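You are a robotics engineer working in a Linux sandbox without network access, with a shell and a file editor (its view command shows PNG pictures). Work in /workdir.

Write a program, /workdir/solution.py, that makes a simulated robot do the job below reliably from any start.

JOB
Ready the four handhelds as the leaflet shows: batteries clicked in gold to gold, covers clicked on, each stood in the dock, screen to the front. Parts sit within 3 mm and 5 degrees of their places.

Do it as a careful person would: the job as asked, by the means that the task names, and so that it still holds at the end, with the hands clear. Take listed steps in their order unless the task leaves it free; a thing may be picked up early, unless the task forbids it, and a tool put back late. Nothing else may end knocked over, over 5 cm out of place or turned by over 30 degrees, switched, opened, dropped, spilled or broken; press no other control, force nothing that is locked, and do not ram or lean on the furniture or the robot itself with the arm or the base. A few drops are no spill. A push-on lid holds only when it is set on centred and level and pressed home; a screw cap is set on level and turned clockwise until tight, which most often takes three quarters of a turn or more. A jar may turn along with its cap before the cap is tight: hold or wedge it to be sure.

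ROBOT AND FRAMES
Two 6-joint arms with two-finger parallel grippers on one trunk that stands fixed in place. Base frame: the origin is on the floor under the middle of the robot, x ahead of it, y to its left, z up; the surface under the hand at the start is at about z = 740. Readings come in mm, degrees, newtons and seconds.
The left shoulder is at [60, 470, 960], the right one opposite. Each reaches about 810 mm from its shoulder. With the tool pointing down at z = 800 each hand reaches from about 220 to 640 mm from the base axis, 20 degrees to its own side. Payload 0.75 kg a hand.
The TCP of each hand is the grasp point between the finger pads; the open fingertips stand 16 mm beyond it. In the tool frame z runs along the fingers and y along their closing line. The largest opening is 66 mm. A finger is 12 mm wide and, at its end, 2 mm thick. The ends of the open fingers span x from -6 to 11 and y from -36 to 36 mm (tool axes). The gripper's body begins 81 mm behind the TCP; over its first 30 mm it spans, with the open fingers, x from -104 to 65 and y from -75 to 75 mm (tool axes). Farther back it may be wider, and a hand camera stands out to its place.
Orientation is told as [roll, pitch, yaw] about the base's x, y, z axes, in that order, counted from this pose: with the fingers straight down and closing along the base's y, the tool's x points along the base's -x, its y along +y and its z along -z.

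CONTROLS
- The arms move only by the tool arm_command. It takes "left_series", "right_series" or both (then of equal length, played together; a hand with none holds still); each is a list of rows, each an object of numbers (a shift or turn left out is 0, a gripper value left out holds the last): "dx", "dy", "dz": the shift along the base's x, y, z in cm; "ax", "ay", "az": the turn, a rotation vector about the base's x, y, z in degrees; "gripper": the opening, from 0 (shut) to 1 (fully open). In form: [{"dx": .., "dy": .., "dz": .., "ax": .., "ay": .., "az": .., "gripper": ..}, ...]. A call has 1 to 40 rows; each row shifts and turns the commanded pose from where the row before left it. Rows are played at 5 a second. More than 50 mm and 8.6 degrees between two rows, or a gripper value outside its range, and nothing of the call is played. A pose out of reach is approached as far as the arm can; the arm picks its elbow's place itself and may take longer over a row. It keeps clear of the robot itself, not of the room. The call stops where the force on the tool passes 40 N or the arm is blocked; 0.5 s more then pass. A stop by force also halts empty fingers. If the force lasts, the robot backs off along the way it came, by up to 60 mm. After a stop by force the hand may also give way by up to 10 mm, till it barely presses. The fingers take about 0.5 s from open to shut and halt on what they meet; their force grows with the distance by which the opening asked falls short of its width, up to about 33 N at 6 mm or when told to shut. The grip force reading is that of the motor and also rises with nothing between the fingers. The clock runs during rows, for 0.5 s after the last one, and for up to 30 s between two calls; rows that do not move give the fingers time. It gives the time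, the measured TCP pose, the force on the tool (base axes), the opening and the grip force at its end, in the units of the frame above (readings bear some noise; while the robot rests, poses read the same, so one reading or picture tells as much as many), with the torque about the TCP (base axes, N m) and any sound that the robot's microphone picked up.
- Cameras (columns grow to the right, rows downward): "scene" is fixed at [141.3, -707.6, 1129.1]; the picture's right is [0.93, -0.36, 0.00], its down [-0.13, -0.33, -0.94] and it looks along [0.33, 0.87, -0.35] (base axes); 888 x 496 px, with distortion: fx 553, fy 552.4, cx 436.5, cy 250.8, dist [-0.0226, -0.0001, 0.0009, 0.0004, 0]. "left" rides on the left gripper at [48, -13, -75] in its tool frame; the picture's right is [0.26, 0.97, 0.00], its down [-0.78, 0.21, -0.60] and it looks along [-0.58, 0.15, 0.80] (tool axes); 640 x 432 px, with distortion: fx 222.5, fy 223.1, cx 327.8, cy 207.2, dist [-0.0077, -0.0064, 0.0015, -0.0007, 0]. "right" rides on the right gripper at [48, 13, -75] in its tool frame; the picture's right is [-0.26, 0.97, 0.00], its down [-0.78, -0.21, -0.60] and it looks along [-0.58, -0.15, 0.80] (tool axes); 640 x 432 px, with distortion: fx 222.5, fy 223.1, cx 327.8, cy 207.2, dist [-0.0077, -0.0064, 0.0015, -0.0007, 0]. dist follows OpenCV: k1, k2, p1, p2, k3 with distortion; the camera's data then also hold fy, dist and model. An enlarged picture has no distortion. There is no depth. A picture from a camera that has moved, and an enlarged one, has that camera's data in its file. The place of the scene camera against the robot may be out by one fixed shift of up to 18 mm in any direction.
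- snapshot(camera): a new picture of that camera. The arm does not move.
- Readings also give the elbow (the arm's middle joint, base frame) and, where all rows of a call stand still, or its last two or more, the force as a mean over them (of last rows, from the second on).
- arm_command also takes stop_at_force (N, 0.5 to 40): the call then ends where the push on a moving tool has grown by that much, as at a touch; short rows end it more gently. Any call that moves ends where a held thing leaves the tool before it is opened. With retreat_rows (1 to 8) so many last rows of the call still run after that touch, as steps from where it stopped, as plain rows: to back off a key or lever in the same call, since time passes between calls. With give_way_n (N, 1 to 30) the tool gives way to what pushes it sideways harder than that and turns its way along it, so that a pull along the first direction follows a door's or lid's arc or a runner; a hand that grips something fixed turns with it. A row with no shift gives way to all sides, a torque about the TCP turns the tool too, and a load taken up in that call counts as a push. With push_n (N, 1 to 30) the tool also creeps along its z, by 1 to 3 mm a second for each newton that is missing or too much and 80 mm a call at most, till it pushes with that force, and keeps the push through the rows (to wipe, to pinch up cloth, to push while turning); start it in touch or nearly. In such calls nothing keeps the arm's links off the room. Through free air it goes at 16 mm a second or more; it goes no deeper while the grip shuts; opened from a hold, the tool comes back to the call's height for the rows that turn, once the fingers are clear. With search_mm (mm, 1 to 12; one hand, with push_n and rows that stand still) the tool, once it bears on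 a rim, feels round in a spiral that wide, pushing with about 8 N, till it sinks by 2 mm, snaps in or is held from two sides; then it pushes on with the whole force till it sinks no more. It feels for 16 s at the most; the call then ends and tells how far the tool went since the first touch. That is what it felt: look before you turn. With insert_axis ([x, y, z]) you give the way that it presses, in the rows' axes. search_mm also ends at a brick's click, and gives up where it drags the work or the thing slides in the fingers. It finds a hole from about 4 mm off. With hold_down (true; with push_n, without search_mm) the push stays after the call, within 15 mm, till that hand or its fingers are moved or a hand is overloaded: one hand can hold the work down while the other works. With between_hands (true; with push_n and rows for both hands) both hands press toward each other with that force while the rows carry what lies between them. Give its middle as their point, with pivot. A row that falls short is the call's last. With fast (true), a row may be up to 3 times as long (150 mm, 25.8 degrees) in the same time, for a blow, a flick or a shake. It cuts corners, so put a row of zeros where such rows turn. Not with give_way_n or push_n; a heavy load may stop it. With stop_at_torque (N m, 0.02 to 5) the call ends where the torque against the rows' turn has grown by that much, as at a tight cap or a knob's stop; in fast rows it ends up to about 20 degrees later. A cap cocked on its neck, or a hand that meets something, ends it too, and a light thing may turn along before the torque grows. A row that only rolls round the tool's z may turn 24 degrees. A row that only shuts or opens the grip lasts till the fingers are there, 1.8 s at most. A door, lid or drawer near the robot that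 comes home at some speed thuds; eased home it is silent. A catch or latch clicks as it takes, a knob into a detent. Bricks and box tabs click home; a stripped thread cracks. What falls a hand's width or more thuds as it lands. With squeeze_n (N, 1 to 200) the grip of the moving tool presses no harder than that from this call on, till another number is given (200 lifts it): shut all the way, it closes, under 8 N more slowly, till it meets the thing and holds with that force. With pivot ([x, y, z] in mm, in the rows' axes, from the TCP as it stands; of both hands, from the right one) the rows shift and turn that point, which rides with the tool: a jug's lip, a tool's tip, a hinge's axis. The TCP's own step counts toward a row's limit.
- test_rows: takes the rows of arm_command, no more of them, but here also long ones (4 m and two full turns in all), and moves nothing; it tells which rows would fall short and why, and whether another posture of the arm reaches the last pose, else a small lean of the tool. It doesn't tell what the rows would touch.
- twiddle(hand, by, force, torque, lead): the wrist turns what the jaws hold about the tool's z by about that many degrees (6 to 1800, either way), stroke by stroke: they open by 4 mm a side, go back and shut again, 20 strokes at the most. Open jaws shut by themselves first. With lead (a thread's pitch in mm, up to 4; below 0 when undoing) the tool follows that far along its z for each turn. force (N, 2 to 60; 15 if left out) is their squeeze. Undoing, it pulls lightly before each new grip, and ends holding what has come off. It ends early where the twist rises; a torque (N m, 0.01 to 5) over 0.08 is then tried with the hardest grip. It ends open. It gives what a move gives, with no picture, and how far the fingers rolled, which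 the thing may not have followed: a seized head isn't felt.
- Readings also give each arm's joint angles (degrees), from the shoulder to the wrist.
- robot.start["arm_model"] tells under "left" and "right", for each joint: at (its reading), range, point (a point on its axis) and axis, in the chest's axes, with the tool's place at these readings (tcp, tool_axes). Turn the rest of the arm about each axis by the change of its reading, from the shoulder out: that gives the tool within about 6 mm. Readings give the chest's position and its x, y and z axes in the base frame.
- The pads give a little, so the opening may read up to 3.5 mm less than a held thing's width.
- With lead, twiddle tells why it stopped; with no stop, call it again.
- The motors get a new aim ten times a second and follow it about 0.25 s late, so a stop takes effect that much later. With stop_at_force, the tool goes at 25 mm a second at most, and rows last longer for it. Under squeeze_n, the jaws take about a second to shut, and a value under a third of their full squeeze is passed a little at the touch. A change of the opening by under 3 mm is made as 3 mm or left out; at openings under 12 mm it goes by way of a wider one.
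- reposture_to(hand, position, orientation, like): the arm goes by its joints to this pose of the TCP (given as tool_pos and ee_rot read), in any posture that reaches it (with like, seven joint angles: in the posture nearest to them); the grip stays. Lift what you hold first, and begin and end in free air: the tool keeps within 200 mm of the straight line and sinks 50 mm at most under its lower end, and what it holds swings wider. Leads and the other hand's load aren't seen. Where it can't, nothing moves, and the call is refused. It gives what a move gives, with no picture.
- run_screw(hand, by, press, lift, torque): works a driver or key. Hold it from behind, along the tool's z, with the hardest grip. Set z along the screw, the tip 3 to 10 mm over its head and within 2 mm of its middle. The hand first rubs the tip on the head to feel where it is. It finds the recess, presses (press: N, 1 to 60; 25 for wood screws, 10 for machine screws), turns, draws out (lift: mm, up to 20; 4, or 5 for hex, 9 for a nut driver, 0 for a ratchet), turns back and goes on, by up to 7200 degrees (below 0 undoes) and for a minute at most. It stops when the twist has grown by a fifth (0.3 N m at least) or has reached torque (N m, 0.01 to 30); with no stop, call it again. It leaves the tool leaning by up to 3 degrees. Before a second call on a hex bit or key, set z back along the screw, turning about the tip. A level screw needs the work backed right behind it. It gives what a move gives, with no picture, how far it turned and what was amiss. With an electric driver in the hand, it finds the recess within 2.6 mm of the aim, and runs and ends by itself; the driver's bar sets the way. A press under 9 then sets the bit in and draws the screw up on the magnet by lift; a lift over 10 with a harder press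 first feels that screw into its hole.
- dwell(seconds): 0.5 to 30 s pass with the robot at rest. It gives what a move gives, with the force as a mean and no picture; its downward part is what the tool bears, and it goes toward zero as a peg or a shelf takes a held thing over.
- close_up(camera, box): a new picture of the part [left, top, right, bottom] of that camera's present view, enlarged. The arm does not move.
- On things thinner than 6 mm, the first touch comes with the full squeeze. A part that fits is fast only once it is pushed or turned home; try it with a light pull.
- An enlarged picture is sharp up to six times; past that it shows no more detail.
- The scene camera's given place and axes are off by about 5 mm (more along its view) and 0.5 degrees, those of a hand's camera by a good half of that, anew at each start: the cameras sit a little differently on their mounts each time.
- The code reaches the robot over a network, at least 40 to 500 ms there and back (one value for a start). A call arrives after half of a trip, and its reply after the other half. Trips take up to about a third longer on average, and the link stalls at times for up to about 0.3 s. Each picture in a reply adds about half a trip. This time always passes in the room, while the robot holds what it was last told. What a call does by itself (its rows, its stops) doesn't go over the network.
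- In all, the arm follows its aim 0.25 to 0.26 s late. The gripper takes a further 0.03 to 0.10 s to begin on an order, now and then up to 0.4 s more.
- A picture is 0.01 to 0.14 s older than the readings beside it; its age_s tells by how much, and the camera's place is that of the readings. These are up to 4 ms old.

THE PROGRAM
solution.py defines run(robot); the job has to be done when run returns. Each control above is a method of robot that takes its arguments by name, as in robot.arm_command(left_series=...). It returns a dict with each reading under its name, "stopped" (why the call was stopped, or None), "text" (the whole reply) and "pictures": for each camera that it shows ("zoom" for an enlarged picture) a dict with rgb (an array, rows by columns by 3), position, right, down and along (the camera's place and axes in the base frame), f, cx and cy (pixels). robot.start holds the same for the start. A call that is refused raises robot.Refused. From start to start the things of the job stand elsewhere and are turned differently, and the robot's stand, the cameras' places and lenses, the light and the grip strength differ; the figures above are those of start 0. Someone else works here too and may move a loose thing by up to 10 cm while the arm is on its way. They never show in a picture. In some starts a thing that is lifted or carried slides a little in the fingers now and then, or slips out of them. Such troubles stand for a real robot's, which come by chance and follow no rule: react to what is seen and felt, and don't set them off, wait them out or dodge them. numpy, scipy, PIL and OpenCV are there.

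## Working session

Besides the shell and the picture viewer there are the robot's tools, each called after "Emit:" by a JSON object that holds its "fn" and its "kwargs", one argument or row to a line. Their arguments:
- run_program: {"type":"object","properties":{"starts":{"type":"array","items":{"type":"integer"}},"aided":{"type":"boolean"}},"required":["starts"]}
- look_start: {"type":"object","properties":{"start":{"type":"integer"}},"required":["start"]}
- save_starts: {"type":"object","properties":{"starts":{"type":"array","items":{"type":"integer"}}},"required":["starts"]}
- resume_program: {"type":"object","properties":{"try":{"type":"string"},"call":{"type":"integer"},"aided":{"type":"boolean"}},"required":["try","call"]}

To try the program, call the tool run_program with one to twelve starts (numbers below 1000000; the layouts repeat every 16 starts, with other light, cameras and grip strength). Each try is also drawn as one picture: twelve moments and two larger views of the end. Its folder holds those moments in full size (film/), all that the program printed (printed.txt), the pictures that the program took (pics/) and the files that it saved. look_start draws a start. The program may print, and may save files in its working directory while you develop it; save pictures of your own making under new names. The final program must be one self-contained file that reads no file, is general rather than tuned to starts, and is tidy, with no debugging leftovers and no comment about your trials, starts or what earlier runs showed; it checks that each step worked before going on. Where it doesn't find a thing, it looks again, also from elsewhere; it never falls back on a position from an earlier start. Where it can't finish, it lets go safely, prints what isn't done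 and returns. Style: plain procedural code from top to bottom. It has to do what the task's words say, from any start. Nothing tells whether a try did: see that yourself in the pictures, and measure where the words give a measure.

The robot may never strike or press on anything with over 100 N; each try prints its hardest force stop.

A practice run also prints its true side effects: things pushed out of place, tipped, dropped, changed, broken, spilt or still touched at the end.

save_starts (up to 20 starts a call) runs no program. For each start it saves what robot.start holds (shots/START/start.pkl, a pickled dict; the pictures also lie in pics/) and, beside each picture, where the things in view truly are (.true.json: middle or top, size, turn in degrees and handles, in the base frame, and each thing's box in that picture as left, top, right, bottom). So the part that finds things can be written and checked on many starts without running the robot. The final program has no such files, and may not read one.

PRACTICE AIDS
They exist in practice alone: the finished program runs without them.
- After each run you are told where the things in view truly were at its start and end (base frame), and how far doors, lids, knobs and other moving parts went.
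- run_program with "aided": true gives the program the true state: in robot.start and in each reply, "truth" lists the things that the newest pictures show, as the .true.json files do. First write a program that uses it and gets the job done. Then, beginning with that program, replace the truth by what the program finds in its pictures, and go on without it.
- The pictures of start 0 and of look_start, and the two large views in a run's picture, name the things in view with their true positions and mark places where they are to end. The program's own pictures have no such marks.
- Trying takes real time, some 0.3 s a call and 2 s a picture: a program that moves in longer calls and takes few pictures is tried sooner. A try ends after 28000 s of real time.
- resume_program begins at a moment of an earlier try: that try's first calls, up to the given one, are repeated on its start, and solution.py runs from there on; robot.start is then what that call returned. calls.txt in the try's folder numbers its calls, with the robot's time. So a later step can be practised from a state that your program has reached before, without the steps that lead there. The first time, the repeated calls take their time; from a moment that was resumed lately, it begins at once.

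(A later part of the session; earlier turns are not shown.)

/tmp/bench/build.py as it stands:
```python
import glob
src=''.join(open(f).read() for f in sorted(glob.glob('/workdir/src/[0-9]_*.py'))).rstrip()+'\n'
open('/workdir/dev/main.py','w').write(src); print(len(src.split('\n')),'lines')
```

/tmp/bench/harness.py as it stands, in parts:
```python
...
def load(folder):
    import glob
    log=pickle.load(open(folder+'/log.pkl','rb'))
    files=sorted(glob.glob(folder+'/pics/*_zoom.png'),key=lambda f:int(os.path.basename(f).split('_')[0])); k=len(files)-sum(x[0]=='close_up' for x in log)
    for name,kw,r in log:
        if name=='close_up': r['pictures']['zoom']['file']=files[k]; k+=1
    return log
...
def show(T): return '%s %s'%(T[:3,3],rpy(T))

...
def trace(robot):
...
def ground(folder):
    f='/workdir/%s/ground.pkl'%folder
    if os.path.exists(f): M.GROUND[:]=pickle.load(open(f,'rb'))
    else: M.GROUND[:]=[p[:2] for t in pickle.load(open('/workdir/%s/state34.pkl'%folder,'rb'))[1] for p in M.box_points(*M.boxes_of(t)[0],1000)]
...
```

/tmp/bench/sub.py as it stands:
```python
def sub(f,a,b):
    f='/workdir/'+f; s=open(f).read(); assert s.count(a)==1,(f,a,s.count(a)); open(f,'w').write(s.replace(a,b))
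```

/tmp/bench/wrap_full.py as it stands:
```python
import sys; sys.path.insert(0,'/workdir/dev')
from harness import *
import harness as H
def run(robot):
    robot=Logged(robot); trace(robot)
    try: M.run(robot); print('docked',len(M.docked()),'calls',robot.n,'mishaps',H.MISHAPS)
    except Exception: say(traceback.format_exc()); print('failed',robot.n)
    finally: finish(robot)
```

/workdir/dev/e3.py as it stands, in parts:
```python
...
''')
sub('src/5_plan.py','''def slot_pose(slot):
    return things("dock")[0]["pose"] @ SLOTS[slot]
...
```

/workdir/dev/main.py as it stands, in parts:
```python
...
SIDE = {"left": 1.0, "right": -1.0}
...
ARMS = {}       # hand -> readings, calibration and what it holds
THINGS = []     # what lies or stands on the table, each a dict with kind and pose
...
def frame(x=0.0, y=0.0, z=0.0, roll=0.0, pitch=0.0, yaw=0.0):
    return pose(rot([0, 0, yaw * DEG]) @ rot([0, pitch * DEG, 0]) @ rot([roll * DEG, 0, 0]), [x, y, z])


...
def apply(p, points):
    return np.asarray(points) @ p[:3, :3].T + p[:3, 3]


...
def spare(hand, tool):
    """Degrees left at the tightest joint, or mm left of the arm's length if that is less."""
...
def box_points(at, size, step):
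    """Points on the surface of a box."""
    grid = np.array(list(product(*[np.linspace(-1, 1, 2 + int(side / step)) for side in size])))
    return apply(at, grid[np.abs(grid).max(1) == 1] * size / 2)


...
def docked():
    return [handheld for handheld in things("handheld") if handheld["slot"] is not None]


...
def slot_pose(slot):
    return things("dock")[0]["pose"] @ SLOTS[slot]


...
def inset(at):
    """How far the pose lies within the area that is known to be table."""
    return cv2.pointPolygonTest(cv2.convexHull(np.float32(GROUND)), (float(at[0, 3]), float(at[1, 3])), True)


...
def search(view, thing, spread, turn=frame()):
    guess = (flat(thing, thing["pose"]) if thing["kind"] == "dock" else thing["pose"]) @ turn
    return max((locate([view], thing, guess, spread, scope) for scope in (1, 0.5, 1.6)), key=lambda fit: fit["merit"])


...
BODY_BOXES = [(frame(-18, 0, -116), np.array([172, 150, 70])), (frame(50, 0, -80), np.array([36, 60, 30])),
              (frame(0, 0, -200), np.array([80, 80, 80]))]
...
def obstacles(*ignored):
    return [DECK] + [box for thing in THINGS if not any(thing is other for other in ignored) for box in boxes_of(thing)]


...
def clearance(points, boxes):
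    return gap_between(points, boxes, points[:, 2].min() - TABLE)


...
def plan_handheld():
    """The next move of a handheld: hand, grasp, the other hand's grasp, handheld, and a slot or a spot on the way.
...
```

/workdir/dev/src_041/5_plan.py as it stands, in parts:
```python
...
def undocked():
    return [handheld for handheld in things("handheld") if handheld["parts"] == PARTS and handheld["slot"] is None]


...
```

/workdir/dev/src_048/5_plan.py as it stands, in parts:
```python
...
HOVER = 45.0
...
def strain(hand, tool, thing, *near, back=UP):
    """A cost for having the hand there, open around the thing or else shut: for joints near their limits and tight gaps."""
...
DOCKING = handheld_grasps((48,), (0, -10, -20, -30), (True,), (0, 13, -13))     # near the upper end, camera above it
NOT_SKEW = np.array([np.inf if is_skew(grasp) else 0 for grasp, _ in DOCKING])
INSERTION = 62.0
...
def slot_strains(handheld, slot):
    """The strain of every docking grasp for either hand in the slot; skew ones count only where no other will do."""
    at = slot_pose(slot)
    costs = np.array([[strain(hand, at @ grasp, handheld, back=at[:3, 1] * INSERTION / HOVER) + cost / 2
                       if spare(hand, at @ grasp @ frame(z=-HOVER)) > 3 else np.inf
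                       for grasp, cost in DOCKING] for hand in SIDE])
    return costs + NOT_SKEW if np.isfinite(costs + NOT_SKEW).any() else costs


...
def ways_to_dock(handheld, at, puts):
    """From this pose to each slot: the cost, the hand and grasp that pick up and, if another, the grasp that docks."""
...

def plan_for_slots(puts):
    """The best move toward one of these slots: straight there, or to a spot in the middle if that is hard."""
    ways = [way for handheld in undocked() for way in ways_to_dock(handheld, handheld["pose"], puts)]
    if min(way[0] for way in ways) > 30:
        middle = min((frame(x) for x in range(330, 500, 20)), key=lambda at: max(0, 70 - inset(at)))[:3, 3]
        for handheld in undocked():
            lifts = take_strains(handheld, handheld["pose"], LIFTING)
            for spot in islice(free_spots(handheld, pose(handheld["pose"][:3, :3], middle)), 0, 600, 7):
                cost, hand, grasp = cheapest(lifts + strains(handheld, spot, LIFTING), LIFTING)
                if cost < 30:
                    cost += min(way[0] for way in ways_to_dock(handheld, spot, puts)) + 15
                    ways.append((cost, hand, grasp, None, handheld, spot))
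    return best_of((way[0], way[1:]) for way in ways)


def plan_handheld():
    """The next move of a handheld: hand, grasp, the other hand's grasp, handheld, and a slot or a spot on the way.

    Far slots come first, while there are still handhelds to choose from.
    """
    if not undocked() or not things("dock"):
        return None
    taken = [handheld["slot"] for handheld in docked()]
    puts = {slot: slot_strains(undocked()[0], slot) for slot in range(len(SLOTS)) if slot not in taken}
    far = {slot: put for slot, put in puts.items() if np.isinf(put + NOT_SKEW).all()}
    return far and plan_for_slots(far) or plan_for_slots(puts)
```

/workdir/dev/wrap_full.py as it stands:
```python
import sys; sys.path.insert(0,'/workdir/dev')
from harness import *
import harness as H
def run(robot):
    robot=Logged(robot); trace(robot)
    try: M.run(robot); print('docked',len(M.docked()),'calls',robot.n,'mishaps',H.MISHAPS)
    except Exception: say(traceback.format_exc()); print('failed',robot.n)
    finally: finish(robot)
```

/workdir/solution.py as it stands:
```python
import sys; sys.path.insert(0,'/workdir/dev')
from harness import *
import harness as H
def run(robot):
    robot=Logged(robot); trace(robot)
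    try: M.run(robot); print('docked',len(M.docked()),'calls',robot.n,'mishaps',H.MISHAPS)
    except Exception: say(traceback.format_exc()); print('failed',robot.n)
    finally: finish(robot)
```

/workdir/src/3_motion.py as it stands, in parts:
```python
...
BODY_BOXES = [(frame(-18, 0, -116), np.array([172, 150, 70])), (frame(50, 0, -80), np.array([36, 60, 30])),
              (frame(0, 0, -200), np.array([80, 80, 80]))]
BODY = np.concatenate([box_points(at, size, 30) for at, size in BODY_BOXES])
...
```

```bash
cd /workdir && sed -n 140,400p src/3_motion.py; ls runs | tail -30; ls runs/052_start336; cat dev/h3.py
```

```text
        best = max(best, (least, way), key=lambda option: option[0])
        if least >= needed:
            break
    if best[0] < min(needed, 4):
        raise Mishap(f"the {hand} hand has no clear way")
    return [b for a, b in zip(best[1], best[1][1:]) if np.abs(b - a).max() > 1e-3] or best[1][-1:]


def travel(robot, hand, goal):
    """Goes through free air to within some millimetres of the goal."""
    command(robot, hand, [aim_for(hand, q) for q in route(hand, goal)])
    if ARMS[hand]["adrift"]:
        anchor(robot, hand)


def offset_from(hand, goal, back):
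    """How far the tool is from the goal along the direction back, and across it."""
    error = tool_now(hand)[:3, 3] - goal[:3, 3]
    return error @ back, np.linalg.norm(np.cross(error, back))


def approach(robot, hand, goal, back, gap, stride=12.0):
    """Closes in on the goal from the direction back, up to the gap, and steers the soft arm into line on the way.

    Tells whether it got there without meeting anything.
    """
    arm = ARMS[hand]
    for _ in range(20):
        height = offset_from(hand, goal, back)[0]
        if height < gap + 1 or arm["force"] @ back > 13:
            break
        level = solve(hand, shifted(goal, back * height))
        ahead = solve(hand, shifted(goal, back * (height - np.clip((height - gap + 2) / 2.5, 2, stride))))
        error = level - arm["q"]
        change = ahead - level + error * np.clip(offset_from(hand, goal, back)[1], 0.4, 0.75)
        aim, way = arm["aim"] + change, np.clip(change[0] / (0.15 * DEG), -1, 1)
        aim[0] = arm["q"][0] + change[0] + way * max((arm["aim"] - arm["q"])[0] * np.sign(way), STICK)
        command(robot, hand, [aim], longest=25)
    return offset_from(hand, goal, back)[0] < gap + 2.5


def slide(robot, hand, shift):
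    """Takes the tool along the table by moving its command on, so that it keeps pressing down."""
    arm = ARMS[hand]
    goal = shifted(tool_now(hand), shift)
    for _ in range(3 + int(np.linalg.norm(shift) / 15)):
        left = difference(goal, tool_now(hand))[:3] * [1, 1, 0]
        if left @ unit(shift) < 3:
            break
        step = unit(left) * min(15, np.linalg.norm(left))
        command(robot, hand, [arm["aim"] + solve(hand, shifted(tool_now(hand), step)) - arm["q"]], longest=6)


def back_off(robot, hand, shift):
    command(robot, hand, [aim_for(hand, solve(hand, shifted(tool_now(hand), shift)))], longest=15)


def press(robot, hand, back, force):
    """Goes on in short steps until something clicks or pushes back with the force.

    Once in touch, each joint is loaded by its share of a straight push, so that the work is not shoved aside.
    """
    arm = ARMS[hand]
    for _ in range(18):
        felt = arm["force"] @ back
        if arm["clicked"] or felt > force:
            break
        tool, points, axes = chain(hand, arm["q"])
        onward = solve(hand, shifted(tool_now(hand), -2.5 * back)) - arm["q"]
        harder = GIVE * (np.cross(axes, tool[:3, 3] - points) / 1000 @ (-2.8 * back))
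        command(robot, hand, [arm["aim"] + onward + (harder - onward) * np.clip((felt - 3) / 4, 0, 1)])


def set_grip(robot, hand, width):
    play(robot, hand, [{"gripper": width / OPEN}, {}])


def rest_pose(hand):
    return frame(300, 480 * SIDE[hand], 1000) @ DOWN


def park(robot, hand):
    if distance(tool_now(hand), rest_pose(hand)) > 40:
        travel(robot, hand, rest_pose(hand))


def look(robot, hand, box):
    note(robot.dwell(seconds=0.5))
    return make_view(hand, robot.close_up(camera=hand, box=box)["pictures"]["zoom"])


def look_at(robot, hand, *solids):
    """A close-up that frames these boxes."""
    f, centre = ARMS[hand]["lens"]
    corners = np.concatenate([box_points(at, size + 24, 1000) for at, size in solids])
    pixels = project({"f": f, "centre": centre}, apply(inv(tool_now(hand) @ mount(hand)), corners))
    whole = np.array([640, 432])
    low, high = np.clip(pixels.min(0), 0, whole), np.clip(pixels.max(0), 0, whole)
    size = whole * np.clip(((high - low) / whole).max(), 0.25, 1)
    corner = np.clip((low + high - size) / 2, 0, whole - size)
    return look(robot, hand, [int(v) for v in (*corner, *(corner + size))])


048_start307
048_start312
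048_start314
048_start316
048_start317
049_start316
050_start308
050_start309
050_start310
050_start311
050_start313
050_start315
050_start318
050_start319
050_start320
050_start328
050_start332
050_start333
051_start340
051_start341
051_start342
051_start343
052_start336
052_start344
052_start345
052_start347
052_start348
052_start349
052_start350
052_start351
calls.txt
film
film.png
fits.pkl
ground.pkl
log.pkl
pics
printed.txt
solution.py
state0.pkl
state1012.pkl
state118.pkl
state167.pkl
state216.pkl
state239.pkl
state243.pkl
state289.pkl
state342.pkl
state394.pkl
state438.pkl
state48.pkl
state488.pkl
state534.pkl
state585.pkl
state632.pkl
state685.pkl
state733.pkl
state781.pkl
state817.pkl
state868.pkl
state907.pkl
state965.pkl
state967.pkl
trace.txt
from harness import *
import json,glob,re
ims=[]
for f in sys.argv[1:]:
    folder='/workdir/runs/'+f; log=load(folder)
    n=max(int(re.search(r'(\d+)\.pkl',x).group(1)) for x in glob.glob(folder+'/state*.pkl'))
    A,T=pickle.load(open(folder+'/state%d.pkl'%n,'rb')); M.ARMS.update(A)
    last=[r for n,k,r in log if 'left_tool_pos' in r][-1]; M.take_readings(last)
    p=log[0][2]['pictures']['scene']; cam=M.read_camera(p)
    im=cv2.imread(sorted(glob.glob(folder+'/film/11*'))[0])[21:378]; s=im.shape[1]/888; Z=2
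    im=cv2.resize(im,None,fx=Z/s,fy=Z/s,interpolation=cv2.INTER_CUBIC); im=np.uint8(255*(im/255)**0.55)
    tool=M.tool_now('right'); v={'f':p['f'],'centre':np.array([p['cx'],p['cy']])}
    def px(P): return tuple((M.project(v,M.apply(M.inv(cam)@tool,np.array(P,float)))*Z).astype(int))
    print(f,p['position'],px([0,0,-200]))
    for z in (-81,-111,-141,-171,-200):
        cv2.line(im,px([0,0,z]),px([-160,0,z]),(0,255,0),1)
        cv2.putText(im,str(z),px([-163,0,z]),0,0.5,(0,0,255),1)
    for x in (0,-50,-104,-120,-140):
        cv2.line(im,px([x,0,0]),px([x,0,-200]),(255,200,0),1); cv2.putText(im,str(x),px([x,0,8]),0,0.5,(0,0,255),1)
    u,w=px([-40,0,-100]); im=cv2.copyMakeBorder(im,400,400,400,400,0); ims.append(im[w+50:w+750,u:u+800])
cv2.imwrite('v.png',np.hstack(ims))
```

```bash
cd /workdir && cat runs/052_start336/trace.txt | cut -c1-200 | grep -n -E "move_handheld|survey|drag|turn_over" | head -20; cp -r src dev/src_052; cd dev && python3 - <<'E'
from sub import sub
sub('src/3_motion.py','''              (frame(0, 0, -200), np.array([80, 80, 80]))]''','''              (frame(-82, 0, -143), np.array([84, 60, 64])), (frame(0, 0, -200), np.array([80, 80, 80]))]''')
E
cd /workdir && python3 dev/build.py; cat dev/b1.py; cat dev/harness.py | head -120
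```

```text
1:survey @0 t=0
87:survey @243 t=296
234:move_handheld @685 t=819 left [-0.  48.9 13.2] [180.  20.  90.]  handheld[365.3 192.1 749.5] 
255:move_handheld @733 t=866 left [ 0.  47.  12.3] [180.  10.  90.]  handheld[374.7  78.6 750.2] 
277:move_handheld @781 t=915 left [ 0. -3. 11.] [180.   0.  90.]  handheld[390.3 278.  750.1] [345. 125. 750.] [  0.   0. -60.]
287:move_handheld @817 t=962 left [-0.  48.9 13.2] [180.  20.  90.]  handheld[344.2 126.8 750. ] 
308:move_handheld @868 t=1010 right [ 0. -3. 11.] [180.   0.  90.]  handheld[352.3 -26.4 750.8] [ 370. -100.  750.] [   0.     0.  -140.3]
318:move_handheld @907 t=1061 right [-0.  48.9 13.2] [180.  20.  90.]  handheld[ 370.3 -100.3  750. ] 
340:survey @967 t=1122
1857 lines
"""benchmark of later surveys against the truth: b1.py folder[:n,n,...]"""
from harness import *
import glob,re
NAME={'handheld':'handheld','battery':'battery','cover':'battery cover','dock':'charging dock'}
LOGS={}
def views_and_truth(folder,n):
    if folder not in LOGS: LOGS.clear(); LOGS[folder]=load(folder)
    log=LOGS[folder]; A,T=pickle.load(open(folder+'/state%d.pkl'%n,'rb')); M.ARMS.clear(); M.ARMS.update(A); M.THINGS[:]=T
    M.CLICKED[:]=[p for t in T for p in t['parts']]
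    ground(folder[len('/workdir/'):]); out=[]; last=None; truth={}
    for i,(name,kw,r) in enumerate(log):
        if 'left_tool_pos' in r: last=r
        if i>n and name=='close_up':
            if kw['box']!=M.SURVEY_BOX or len(out)==28 or out and i-out[-1]['call']>9:
                if out: break
                continue
            M.take_readings(last); p=with_rgb(r['pictures']['zoom']); v=M.make_view(kw['camera'],p); v['rgb']=p['rgb']; v['call']=i; out.append(v)
            for x in r.get('truth') or []: truth[(x['name'],tuple(np.round(np.array(x['centre'])/3)))]=x
    return out,list(truth.values())
def compare(truth,verbose=False):
    bad=[]
    for t in M.THINGS:
        c=[x for x in truth if x['name']==NAME[t['kind']]]
        if not c: continue
        x=min(c,key=lambda x:np.linalg.norm(np.array(x['centre'])-t['pose'][:3,3])); d=t['pose'][:3,3]-x['centre']
        tilt=np.degrees(np.arccos(np.clip(t['pose'][2,2],-1,1))); yaw=np.degrees(np.arctan2(-t['pose'][0,1],t['pose'][1,1]))
        if t['kind']=='dock': d[2]=0
        wrong=np.linalg.norm(d[:2])>13 or abs(d[2])>4 or abs(tilt-x['tilt'])>8
        if wrong or verbose or not M.is_flat(t) and t['slot'] is None or tilt>150: bad.append('    %s %s%s on=%s %s d%s tilt %.0f/%s true %s yaw %.0f/%s'%('WRONG' if wrong else 'ok',t['kind'],len(t['parts']),t['on'] and t['on']['kind'],show(t['pose']),d,tilt,x['tilt'],x['centre'],yaw,x['yaw']))
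    return bad
def expected(): return [t for t in M.THINGS if M.is_flat(t) or t['slot'] is not None]
if __name__=='__main__':
  for a in sys.argv[1:]:
    f,*ns=a.split(':'); folder='/workdir/runs/'+f
    ns=[int(x) for x in ns[0].split(',')] if ns else [int(re.search(r'@(\d+)',l).group(1)) for l in open(folder+'/trace.txt') if l.startswith('survey')][1:14]
    for n in ns:
        V,truth=views_and_truth(folder,n); E=expected()
        if os.environ.get('BLIND'): E=[t for t in E if t['kind']=='dock' or t['slot'] is not None]
        t0=time.process_time(); M.find_things(V[:14],E,[150,150]); print(f,n,len(V),'%.0fs'%(time.process_time()-t0),M.lacking(),flush=True)
        if M.lacking() and len(V)>14: M.find_things(V,E,[150,150,35]); print('   second',M.lacking())
        for l in compare(truth): print(l,flush=True)
"""development harness: logs calls, checkpoints state"""
import sys,pickle,copy,time,os,traceback
sys.path.insert(0,'/workdir/dev')
import numpy as np, cv2
import main as M
np.set_printoptions(precision=1,suppress=True,linewidth=220)
class Logged:
    def __init__(s,robot,n=0):
        s.robot=robot; s.start=robot.start; s.Refused=robot.Refused; s.log=[('start',{},strip(robot.start))]; s.n=n; s.truth=robot.start.get('truth'); s.last=robot.start; s.truths=[]
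    def __getattr__(s,name):
        def call(**kw):
            r=getattr(s.robot,name)(**kw); s.n+=1; s.log.append((name,kw,dict(strip(r),aims={h:a.get('aim') for h,a in M.ARMS.items()})))
            if r.get('truth'): s.truth=r['truth']; s.truths.append((s.n,s.truth))
            if 'left_tool_pos' in r: s.last=r
            extra=[l for l in r['text'].split('\n') if not l.startswith(('stops so far','stopped in','time','left_','right_','chest','left joints','right joints'))]
            if name!='close_up' and (extra or r.get('stopped')): print('   >>',s.n,r.get('stopped'),extra)
            return r
        return call
    def save(s): pickle.dump(s.log,open('log.pkl','wb'))
def strip(r):
    r=dict(r); r['pictures']={k:{a:b for a,b in p.items() if a!='rgb'} for k,p in (r.get('pictures') or {}).items()}; return r
def load(folder):
    import glob
    log=pickle.load(open(folder+'/log.pkl','rb'))
    files=sorted(glob.glob(folder+'/pics/*_zoom.png'),key=lambda f:int(os.path.basename(f).split('_')[0])); k=len(files)-sum(x[0]=='close_up' for x in log)
    for name,kw,r in log:
        if name=='close_up': r['pictures']['zoom']['file']=files[k]; k+=1
    return log
def with_rgb(p): return dict(p,rgb=cv2.imread(p['file'])[...,::-1])
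def draw(view,thing,at,img,col=(0,255,0),boxes=None,scale=1):
    model,own=M.model_of(thing,M.apply(M.inv(at),view["camera"][:3,3])[2]<0)
    i,p,o=M.facing_edges(view,model,at,(boxes or [])+[(at@a,s) for a,s in own]); px=M.project(view,p)
    for (u,v),f in zip(px,M.lookup(view['free'],px)):
        if f: cv2.circle(img,(int(((u+.5)*scale-.5)*8),int(((v+.5)*scale-.5)*8)),8,col,-1,cv2.LINE_AA,3)
def rpy(T):
    from scipy.spatial.transform import Rotation
    return Rotation.from_matrix(T[:3,:3]).as_euler('xyz',degrees=True)
def show(T): return '%s %s'%(T[:3,3],rpy(T))

# ---- tracing
OUT=None; ROBOT=None; FITS=[]
def say(*a):
    import builtins; builtins.print(*a,file=OUT,flush=True)
    if str(a[0]).startswith('Looking'): MISHAPS.append('%d:%s'%(ROBOT.n,a[0][30:]))
MISHAPS=[]
def true_of(thing):
    NAME={'handheld':'handheld','battery':'battery','cover':'battery cover','dock':'charging dock'}
    c=[x for n,tr in ROBOT.truths[::-1][:14] for x in tr if x['name']==NAME[thing['kind']] and np.linalg.norm(np.array(x['centre'])-thing['pose'][:3,3])<40][:1]
    if not c: return ''
    c=min(c,key=lambda x:np.linalg.norm(np.array(x['centre'])-thing['pose'][:3,3])); return 'true %s yaw %s tilt %s'%(c['centre'],c['yaw'],c['tilt'])
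def trace(robot):
    global OUT,ROBOT
    OUT=open('trace.txt','w'); ROBOT=robot; M.print=say; globals()['print']=say
    see0=M.see; look0=M.look
    def look(robot,hand,box):
        v=look0(robot,hand,box); v['n']=sum(x[0]=='close_up' for x in robot.log)-1; v['call']=robot.n; return v
    M.look=look
    def see(view,thing,spread,*a,**k):
        g=thing['pose']; last=[]; loc0=M.locate
        snap=copy.deepcopy((M.ARMS,M.THINGS,thing))
        def loc(*a,**k): f=loc0(*a,**k); last.append(f); return f
        M.locate=loc
        try: ok=see0(view,thing,spread,*a,**k)
        finally: M.locate=loc0
        last=[max(last[i:i+3],key=lambda f:(f['merit'],f['count'])) for i in range(0,len(last),3)]
        d=M.inv(g)@last[-1]['pose']
        say('  see #%d'%view['call'],thing['kind'],thing['parts'],' '.join('%d/%.2f'%(f['count'],f['share']) for f in last),'moved',show(d),'at',show(thing['pose']),true_of(thing))
        FITS.append(dict(view={k:v for k,v in view.items() if k not in('image','free','sightings')},snap=snap,spread=spread,pose=last[-1]['pose'],ok=ok)); return ok
    M.see=see
    app0=M.approach
    def app(robot,hand,goal,back,gaps,*a,**k):
        r=app0(robot,hand,goal,back,gaps,*a,**k); say('  approach @%d'%robot.n,gaps,r,M.difference(M.tool_now(hand),M.shifted(goal,back*gaps))/np.repeat([1,M.DEG],3),'F',M.ARMS[hand]['force']); LAST[0]=goal; return r
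    M.approach=app
    LAST=[np.eye(4)]; press0=M.press
    def press(robot,hand,back,force):
        press0(robot,hand,back,force); say('  press @%d'%robot.n,force,M.tool_now(hand)[:3,3]-LAST[0][:3,3],'F',M.ARMS[hand]['force'],M.ARMS[hand]['clicked'])
    M.press=press
    find0=M.find_things
    def find(*a):
        t0=time.process_time(); find0(*a); say('found in %.0fs'%(time.process_time()-t0),M.lacking())
        for t in M.THINGS: say('   ',t['kind'],t['parts'],t['slot'],bool(t['on']),show(t['pose']),true_of(t))
    M.find_things=find
    st0=M.stands_at
    def st(h,place,*a):
        r=st0(h,place,*a); say('  stands',r,show(M.inv(M.things('dock')[0]['pose']@place)@h['pose'])); return r
    M.stands_at=st
    for name in ('move_part','move_handheld','pick','fit_part','drag','turn_over','hand_over','dock','withdraw','survey','set_down'):
        if hasattr(M,name): wrap(name)
def wrap(name):
    f=getattr(M,name)
    def g(robot,*a,**k):
        say('%s @%d t=%.0f'%(name,robot.n,robot.last['time']),*[x if isinstance(x,str) else x['kind']+str(x['pose'][:3,3]) if isinstance(x,dict) else show(x) if np.shape(x)==(4,4) else '' for x in a])
        if name in('move_part','move_handheld','withdraw','drag','turn_over','survey'): pickle.dump((M.ARMS,M.THINGS),open('state%d.pkl'%robot.n,'wb')); pickle.dump(M.GROUND,open('ground.pkl','wb'))
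        return f(robot,*a,**k)
    setattr(M,name,g)
def restore(robot,folder,n):
    A,T=pickle.load(open('/workdir/%s/state%d.pkl'%(folder,n),'rb')); M.ARMS.update(A); M.THINGS[:]=T; robot.n=n; ground(folder); M.CLICKED[:]=[p for t in T for p in t['parts']]
    if 'left_tool_pos' not in robot.last: robot.last=dict(robot.last,time=0)
def ground(folder):
    f='/workdir/%s/ground.pkl'%folder
    if os.path.exists(f): M.GROUND[:]=pickle.load(open(f,'rb'))
    else: M.GROUND[:]=[p[:2] for t in pickle.load(open('/workdir/%s/state34.pkl'%folder,'rb'))[1] for p in M.box_points(*M.boxes_of(t)[0],1000)]
def finish(robot):
    robot.save(); pickle.dump(FITS,open('fits.pkl','wb'))
def restore_fit(robot,folder,call):
    F=[f for f in pickle.load(open('/workdir/runs/%s/fits.pkl'%folder,'rb')) if f['view']['call']==call][-1]
    A,T,thing=F['snap']; M.ARMS.update(A); M.THINGS[:]=T; thing['pose']=F['pose']; robot.n=call
    if 'left_tool_pos' not in robot.last: robot.last=dict(robot.last,time=0)
```

```bash
cd /workdir/dev && cat > b11.py <<'E'
"""simulate the docking plan from the first move_handheld state: b11.py folder..."""
from harness import *
import re
for f in sys.argv[1:]:
    folder='/workdir/runs/'+f
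    ns=[int(re.search(r'@(\d+)',l).group(1)) for l in open(folder+'/trace.txt') if l.startswith('move_handheld')]
    if not ns: print(f,'none'); continue
    out=[]
    for mode in ('old','new'):
        boxes=[b for b in BB] if mode=='new' and 'BB' in dir() else None
        if 'BB' not in dir(): BB=list(M.BODY_BOXES)
        M.BODY_BOXES[:]=BB if mode=='new' else [BB[0],BB[1],BB[3]]
        M.BODY=np.concatenate([M.box_points(at,size,30) for at,size in M.BODY_BOXES])
        A,T=pickle.load(open(folder+'/state%d.pkl'%ns[0],'rb')); M.ARMS.clear(); M.ARMS.update(A); M.THINGS[:]=T; ground('runs/'+f)
        seq=[]
        for k in range(12):
            mv=M.plan_handheld()
            if not mv: break
            hand,g,g2,h,target=mv
            if isinstance(target,int): h['slot']=target; h['pose']=M.slot_pose(target)@M.LEAN; seq.append('%s%s%d'%(hand[0],'>' if g2 is not None else '',target))
            else: h['pose']=target; seq.append(hand[0]+'~')
        out.append('%s %d %s'%(mode,len(M.docked()),' '.join(seq)))
    print(f,int(f.split('start')[1])%16,' | '.join(out),flush=True)
E
ls ../runs | grep -E "^04[0-9]" | tr '\n' ' '; (python3 b11.py 052_start336 052_start344 052_start345 052_start347 052_start349 052_start350 052_start351 > o1.txt 2>&1 &) ; timeout 550 python3 b11.py 051_start340 051_start341 051_start342 051_start343 048_start304 048_start305 048_start306 048_start307 048_start312 048_start314 048_start317; cat o1.txt
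```

```text
040_start104 041_start193 041_start195 041_start198 041_start200 041_start203 041_start208 042_start208 043_start198 044_start200 045_start193 046_start200 047_start203 048_start304 048_start305 048_start306 048_start307 048_start312 048_start314 048_start316 048_start317 049_start316 051_start340 4 old 4 l>3 r>0 l>2 l~ r>1 | new 4 l>3 r>1 l>2 l~ r>0
051_start341 5 old 4 l>3 r>0 l>2 r>1 | new 4 l>3 r>0 l>2 r>1
051_start342 6 old 4 l>3 r>0 r>1 r>2 | new 4 l>3 r>0 r>1 r>2
051_start343 7 old 4 r>0 l>3 r>1 l>2 | new 4 r>0 l>3 r>1 l>2
048_start304 0 old 4 l2 l3 l~ l1 r~ r0 | new 4 l3 l2 l~ l1 r~ r0
048_start305 1 old 4 r>0 l>3 r>1 l>2 | new 4 r>0 l>3 r>1 l>2
048_start306 2 old 4 r>1 r>2 l>3 l~ r>0 | new 4 r>1 r>2 l>3 l~ r>0
048_start307 3 old 4 r>0 l>3 r>1 l>2 | new 4 r>0 l>3 r>1 l>2
048_start312 8 old 4 l>3 r>0 r>1 l>2 | new 4 l>3 r>0 r>1 l>2
048_start314 10 old 4 l>1 r>0 r~ l>2 r~ l>3 | new 4 l>3 r>0 r~ l>1 r~ l>2
048_start317 13 old 4 r>1 l>3 r>0 l>2 | new 4 r>1 l>3 r>0 l>2
052_start336 0 old 4 l2 l3 l~ l1 r~ r0 | new 4 l2 l3 l~ l1 r~ r0
052_start344 8 old 4 l>3 r>0 r>1 l>2 | new 4 l>3 r>0 r>1 l>2
052_start345 9 old 4 r>0 l>2 l>3 r>1 | new 4 l>2 r>0 l>3 r>1
052_start347 11 old 4 r>0 r>1 l>3 l>2 | new 4 r>0 r>1 l>3 l>2
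052_start349 13 old 4 r>1 l>3 r>0 l>2 | new 4 r>1 l>3 r>0 l>2
052_start350 14 old 4 r>0 l>3 r>1 l>2 | new 4 r>0 l>3 r>1 l>2
052_start351 15 old 4 l>2 l>3 r>0 r>1 | new 4 l>2 l>3 r>0 r>1
```

```bash
cd /workdir/dev && cat > h4.py <<'E'
from harness import *
folder='/workdir/runs/052_start336'
BB=list(M.BODY_BOXES)
for n in (685,733,817,907):
  for mode in ('old','new'):
    M.BODY_BOXES[:]=BB if mode=='new' else [BB[0],BB[1],BB[3]]
    M.BODY=np.concatenate([M.box_points(at,size,30) for at,size in M.BODY_BOXES])
    A,T=pickle.load(open(folder+'/state%d.pkl'%n,'rb')); M.ARMS.clear(); M.ARMS.update(A); M.THINGS[:]=T; ground('runs/052_start336')
    hand,g,g2,h,target=M.plan_handheld()
    if not isinstance(target,int): print(n,mode,'spot'); continue
    tool=M.slot_pose(target)@g
    full=np.concatenate([M.box_points(at,size,10) for at,size in BB])
    print(n,mode,hand,target,show(g),'h',h['pose'][:3,3],'gap',M.clearance(M.apply(tool,full),M.obstacles(h)),'low',M.apply(tool,full)[:,2].min(),show(tool))
E
python3 h4.py; sed -n 234,280p ../runs/052_start336/trace.txt | cut -c1-190
```

```text
685 old left 2 [-0.  48.9 13.2] [180.  20.  90.] h [365.3 192.1 749.5] gap 19.70945638443127 low 776.2092876659021 [543.4 202.1 883.6] [180.  -82.   17.4]
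685 new left 2 [-0.  50.9 13.6] [180.  30.  90.] h [365.3 192.1 749.5] gap 37.335188311722895 low 801.766641633271 [542.7 201.8 885.4] [180.  -72.   17.4]
733 old left 3 [ 0.  47.  12.3] [180.  10.  90.] h [374.7  78.6 750.2] gap -9.995787703415377 low 749.6347333093986 [516.5 286.8 880.4] [   4.7  -87.8 -167.2]
733 new left 3 [ 0.  47.  12.3] [180.  10.  90.] h [374.7  78.6 750.2] gap -9.995787703415377 low 749.6347333093986 [516.5 286.8 880.4] [   4.7  -87.8 -167.2]
817 old left 1 [-0.  48.9 13.2] [180.  20.  90.] h [344.2 126.8 750. ] gap 31.685065006686138 low 774.185539799345 [568.4 118.4 881.8] [-179.5  -82.1   17.2]
817 new left 1 [-0.  48.9 13.2] [180.  20.  90.] h [344.2 126.8 750. ] gap 31.685065006686138 low 774.185539799345 [568.4 118.4 881.8] [-179.5  -82.1   17.2]
907 old right 0 [-0.  48.9 13.2] [180.  20.  90.] h [ 370.3 -100.3  750. ] gap 33.72513708969473 low 773.7251370896947 [593.6  34.3 882.7] [178.9 -82.7  18.6]
907 new right 0 [-0.  48.9 13.2] [180.  20.  90.] h [ 370.3 -100.3  750. ] gap 33.72513708969473 low 773.7251370896947 [593.6  34.3 882.7] [178.9 -82.7  18.6]
move_handheld @685 t=819 left [-0.  48.9 13.2] [180.  20.  90.]  handheld[365.3 192.1 749.5] 
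pick @685 t=819 left handheld[365.3 192.1 749.5] [-0.  48.9 13.2] [180.  20.  90.]
  see #689 handheld ['battery', 'cover'] 312/0.99 moved [-0.1  0.1  0.6] [ 0.1 -0.1  0. ] at [365.3 192.2 750. ] [  0.2  -0.3 -98.2] 
  approach @696 22 True [-0.9 -0.2  0.  -0.1  0.1 -0.3] F [-1.7  0.5  1.8]
  see #698 handheld ['battery', 'cover'] 264/0.99 moved [-0.3 -0.5  0. ] [-0.4  0.3 -0.1] at [364.9 192.5 750.1] [ -0.2   0.  -98.3] 
  approach @703 0 True [ 1.2 -0.7  0.3  0.  -0.1  0.2] F [-5.6  4.9  2.1]
  see #707 handheld ['battery', 'cover'] 218/0.94 moved [-0.2  0.3 -0. ] [-0.2  0.6 -0.2] at [363.  194.3 776.6] [ -1.    0.9 -98.6] 
dock @707 t=839 left 
  see #710 handheld ['battery', 'cover'] 177/0.76 moved [ 0.3 -0.4 -0.4] [-0.7 -0.8  0.3] at [556.1 206.  911. ] [ 98.2  -0.7 -73.1] 
  see #710 dock [] 185/0.68 moved [-0.1 -0.8 -1. ] [-1.1  0.1  0.2] at [591.2 170.8 748. ] [ -1.1   0.1 107.6] 
  approach @715 46 True [-1.8  1.2 -1.4  0.4  0.2  0.3] F [-5.3  5.6 -0.5]
  see #717 handheld ['battery', 'cover'] 185/0.80 moved [-0.1  0.6 -0. ] [ 1.   0.1 -0.3] at [556.8 208.4 882. ] [101.5   0.5 -71.9] 
  see #717 dock [] 170/0.66 moved [ 0.4  0.7 -0. ] [0.1 0.1 0. ] at [590.4 171.  747.9] [ -1.    0.2 107.6] 
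  approach @725 2 True [-0.8 -0.1  0.1  0.  -0.2  0. ] F [-5.8  5.7  5. ]
  press @726 6 [-1.4 -0.7  1.8] F [-8.2  6.1  6.7] False
  see #728 handheld ['battery', 'cover'] 159/0.76 moved [-0.2  0.1  0.6] [-0.6  0.1 -0.2] at [565.4 209.6 839.6] [100.4  -0.  -72.1] 
  see #728 dock [] 125/0.69 moved [ 0.2  0.1 -0.6] [ 0.1 -0.1 -0.2] at [590.3 171.1 747.3] [ -1.    0.1 107.4] 
  stands True [0.  2.8 1.4] [-0.1  0.5 -0.2]
  see #733 dock [] 92/0.70 moved [0.1 1.1 0.9] [0.7 0.  0. ] at [589.2 170.9 748.2] [ -0.2   0.2 107.4] 
  see #733 handheld ['battery', 'cover'] 175/0.79 moved [ 0.3  3.4 -0.3] [-0.7 -0.4 -0. ] at [560.8 207.9 839.1] [105.2  -0.  -73. ] 
  stands True [0.5 2.4 0.1] [ 0.  -0.4 -0.1]
move_handheld @733 t=866 left [ 0.  47.  12.3] [180.  10.  90.]  handheld[374.7  78.6 750.2] 
pick @733 t=866 left handheld[374.7  78.6 750.2] [ 0.  47.  12.3] [180.  10.  90.]
  see #737 handheld ['battery', 'cover'] 305/0.97 moved [-0.3  0.3 -0.3] [ 0.2  0.1 -0. ] at [375.  79. 750.] [  0.3  -0.2 -81.3] 
  approach @744 22 True [-3.9  2.6 -1.9  0.7  0.8 -0.2] F [-9.   8.4  1.3]
  see #746 handheld ['battery', 'cover'] 268/1.00 moved [-0.3 -0.3  0.1] [-0.1  0.1  0. ] at [374.6  79.2 750.1] [  0.2  -0.1 -81.3] 
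  approach @751 0 True [-1.7  1.5 -0.6  0.5  0.4 -0. ] F [-4.   3.4  3. ]
  see #755 handheld ['battery', 'cover'] 231/0.92 moved [-0.9 -0.4 -0.1] [-0.3  0.2  0.9] at [370.6  84.4 772.1] [ -0.9   1.6 -80.7] 
dock @755 t=889 left 
  see #758 handheld ['battery', 'cover'] 215/0.85 moved [-0.  -0.5 -0.6] [-0.4 -0.3 -0.2] at [525.8 291.2 898.4] [ 98.1   0.7 -72.6] 
  see #758 dock [] 120/0.66 moved [ 0.4 -1.5 -0.6] [-0.4 -0.   0.3] at [590.5 171.7 747.6] [ -0.7   0.1 107.7] 
  approach @763 46 True [-0.1 -0.4  0.3 -0.1 -0.3 -0.3] F [-5.   2.3  1.8]
  see #765 handheld ['battery', 'cover'] 216/0.86 moved [ 0.  -0.1  0. ] [-0.2 -0.1 -0. ] at [531.9 291.3 882.5] [100.3  -0.3 -72.6] 
  see #765 dock [] 103/0.65 moved [-0.1  0.   0.2] [0.2 0.1 0.2] at [590.5 171.6 747.8] [ -0.5   0.2 107.9] 
  approach @774 2 False [-0.3 -1.4  4.1  0.3 -0.4 -0. ] F [-15.7   8.8  19.1]
  press @774 6 [-0.7 -1.5  6. ] F [-15.7   8.8  19.1] False
  press @774 14 [-0.7 -1.5  6. ] F [-15.7   8.8  19.1] False
  see #776 handheld ['battery', 'cover'] 152/0.72 moved [-0.2 -0.2  1.9] [-2.4 -0.2 -0.2] at [538.8 292.8 842.9] [ 98.    0.1 -72.2] 
  see #776 dock [] 84/0.65 moved [ 0.3  0.5 -0.9] [ 0.2 -0.2 -0.1] at [590.  171.7 746.9] [ -0.3   0.  107.8] 
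  stands True [1.  6.2 1.6] [-1.7  0.  -0.1]
  see #781 dock [] 93/0.72 moved [-0.   1.1  0.4] [ 0.1 -0.1 -0.1] at [588.9 171.3 747.4] [ -0.1  -0.1 107.7] 
  see #781 handheld ['battery', 'cover'] 203/0.83 moved [-0.   3.   0.7] [-0.3 -0.1 -0.1] at [533.7 292.3 838.3] [104.9   0.1 -72.3] 
  stands True [-0.1  2.2  0.2] [-0.2 -0.  -0. ]
move_handheld @781 t=915 left [ 0. -3. 11.] [180.   0.  90.]  handheld[390.3 278.  750.1] [345. 125. 750.] [  0.   0. -60.]
pick @781 t=915 left handheld[390.3 278.  750.1] [ 0. -3. 11.] [180.   0.  90.]
  see #785 handheld ['battery', 'cover'] 121/0.39 275/0.99 moved [ 11.9 -31.1  -0.1] [ 0.2 -0.2 -1.1] at [359.2 266.1 749.9] [  0.2  -0.  -91.1] 
  approach @792 22 True [-1.4  1.  -1.4  0.2  0.2  0.1] F [-1.3  0.7  2.5]
```

```bash
cd /workdir/dev && python3 - <<'E'
from sub import sub
sub('src/5_plan.py','''    """The strain of every docking grasp for either hand in the slot; skew ones count only where no other will do."""
    at = slot_pose(slot)
    costs = np.array([[strain(hand, at @ grasp, handheld, back=at[:3, 1] * INSERTION / HOVER) + cost / 2
                       if spare(hand, at @ grasp @ frame(z=-HOVER)) > 3 else np.inf
                       for grasp, cost in DOCKING] for hand in SIDE])
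    return costs + NOT_SKEW if np.isfinite(costs + NOT_SKEW).any() else costs
''','''    """The strain of every docking grasp for either hand, with the handheld in the slot."""
    at = slot_pose(slot)
    return np.array([[strain(hand, at @ grasp, handheld, back=at[:3, 1] * INSERTION / HOVER) + cost / 2
                      if spare(hand, at @ grasp @ frame(z=-HOVER)) > 3 else np.inf
                      for grasp, cost in DOCKING] for hand in SIDE])
''')
sub('src/5_plan.py','''def plan_for_slots(puts):
    """The best move toward one of these slots: straight there, or to a spot in the middle if that is hard."""
    ways = [way for handheld in undocked() for way in ways_to_dock(handheld, handheld["pose"], puts)]
    if min(way[0] for way in ways) > 30:
        middle = min((frame(x) for x in range(330, 500, 20)), key=lambda at: max(0, 70 - inset(at)))[:3, 3]
        for handheld in undocked():
''','''def plan_for_slots(slots):
    """The best move toward one of these slots: straight there, or to a spot in the middle if that is hard."""
    choices = [(handheld, {slot: costs[i] for slot, costs in slots.items()}) for i, handheld in enumerate(undocked())]
    ways = [way for handheld, puts in choices for way in ways_to_dock(handheld, handheld["pose"], puts)]
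    if min(way[0] for way in ways) > 30:
        middle = min((frame(x) for x in range(330, 500, 20)), key=lambda at: max(0, 70 - inset(at)))[:3, 3]
        for handheld, puts in choices:
''')
sub('src/5_plan.py','''    Far slots come first, while there are still handhelds to choose from.
''','''    Far slots, which only a skew grasp reaches, come first, while there are still handhelds to choose from.
''')
sub('src/5_plan.py','''    puts = {slot: slot_strains(undocked()[0], slot) for slot in range(len(SLOTS)) if slot not in taken}
    far = {slot: put for slot, put in puts.items() if np.isinf(put + NOT_SKEW).all()}
    return far and plan_for_slots(far) or plan_for_slots(puts)
''','''    slots = {slot: np.array([slot_strains(handheld, slot) for handheld in undocked()])
             for slot in range(len(SLOTS)) if slot not in taken}
    far = {slot: costs for slot, costs in slots.items() if np.isinf(costs + NOT_SKEW).all()}
    return far and plan_for_slots(far) or plan_for_slots({slot: costs + NOT_SKEW for slot, costs in slots.items()})
''')
E
cd /workdir && python3 dev/build.py && cd dev && python3 h4.py | grep new; sed -i "s/for mode in ('old','new'):/for mode in ('new',):/" b11.py; ls ../runs | grep -E "^0(3[0-9]|4[0-3])" | tr '\n' ' '
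```

```text
1858 lines
685 new left 2 [-0.  48.9 13.2] [180.  20.  90.] h [365.3 192.1 749.5] gap 19.70945638443127 low 776.2092876659021 [543.4 202.1 883.6] [180.  -82.   17.4]
733 new left 1 [ 0.  47.  12.3] [180.  10.  90.] h [374.7  78.6 750.2] gap 10.19146818475474 low 750.1914681847547 [569.1 118.9 881. ] [   4.7  -87.8 -167.2]
817 new left 1 [-0.  48.9 13.2] [180.  20.  90.] h [344.2 126.8 750. ] gap 31.685065006686138 low 774.185539799345 [568.4 118.4 881.8] [-179.5  -82.1   17.2]
907 new right 0 [-0.  48.9 13.2] [180.  20.  90.] h [ 370.3 -100.3  750. ] gap 33.72513708969473 low 773.7251370896947 [593.6  34.3 882.7] [178.9 -82.7  18.6]
030_start1 031_start1 032_start0 032_start10 032_start12 032_start13 032_start8 032_start9 033_start12 034_start12 035_start12 036_start12 037_start16 037_start18 037_start20 037_start21 037_start28 037_start29 038_start102 038_start103 038_start104 038_start107 038_start110 038_start111 038_start97 038_start99 040_start104 041_start193 041_start195 041_start198 041_start200 041_start203 041_start208 042_start208 043_start198 
```

```bash
cd /workdir/dev && (python3 b11.py 052_start336 052_start344 052_start345 052_start347 052_start349 052_start350 052_start351 > o1.txt 2>&1 &) ; time timeout 550 python3 b11.py 051_start340 051_start341 051_start342 051_start343 048_start304 048_start305 048_start306 048_start307 048_start312 048_start314 048_start317; cat o1.txt; grep -l move_handheld ../runs/*/trace.txt | sed 's/.*runs.//; s/.trace.txt//' | awk -F'start' '{ if ($2%16==12) print $0}'
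```

```text
051_start340 4 new 4 l>3 r>1 l>2 l~ r>0
051_start341 5 new 4 l>3 r>0 l>2 r>1
051_start342 6 new 4 l>3 r>0 r>1 r>2
051_start343 7 new 4 r>0 l>3 r>1 l>2
048_start304 0 new 4 l2 l1 l~ l3 r~ r0
048_start305 1 new 4 r>0 l>3 r>1 l>2
048_start306 2 new 4 r>1 r>2 l>3 l~ r>0
048_start307 3 new 4 r>0 l>3 r>1 l>2
048_start312 8 new 4 l>3 r>0 r>1 l>2
048_start314 10 new 4 l>3 r>0 r~ l>1 r~ l>2
048_start317 13 new 4 r>1 l>3 r>0 l>2
052_start336 0 new 4 l2 l1 l~ l3 r~ r0
052_start344 8 new 4 l>3 r>0 r>1 l>2
052_start345 9 new 4 l>2 r>0 l>3 r>1
052_start347 11 new 4 r>0 r>1 l>3 l>2
052_start349 13 new 4 r>1 l>3 r>0 l>2
052_start350 14 new 4 r>0 l>3 r>1 l>2
052_start351 15 new 4 l>2 l>3 r>0 r>1
032_start12
033_start12
034_start12
036_start12
037_start28
048_start316
049_start316
real	1m0.191s
user	1m0.028s
sys	0m0.023s
```

```bash
cd /workdir/dev && timeout 550 python3 b11.py 049_start316 037_start28 036_start12; diff wrap_full.py ../solution.py && echo same
```

```text
049_start316 12 new 4 l>3 r>0 l~ r>1 l~ r>2
037_start28 12 new 4 l>3 r>0 l~ r>1 l~ r>2
036_start12 12 new 4 l>3 r>0 l~ r>1 l~ r>2
same
```

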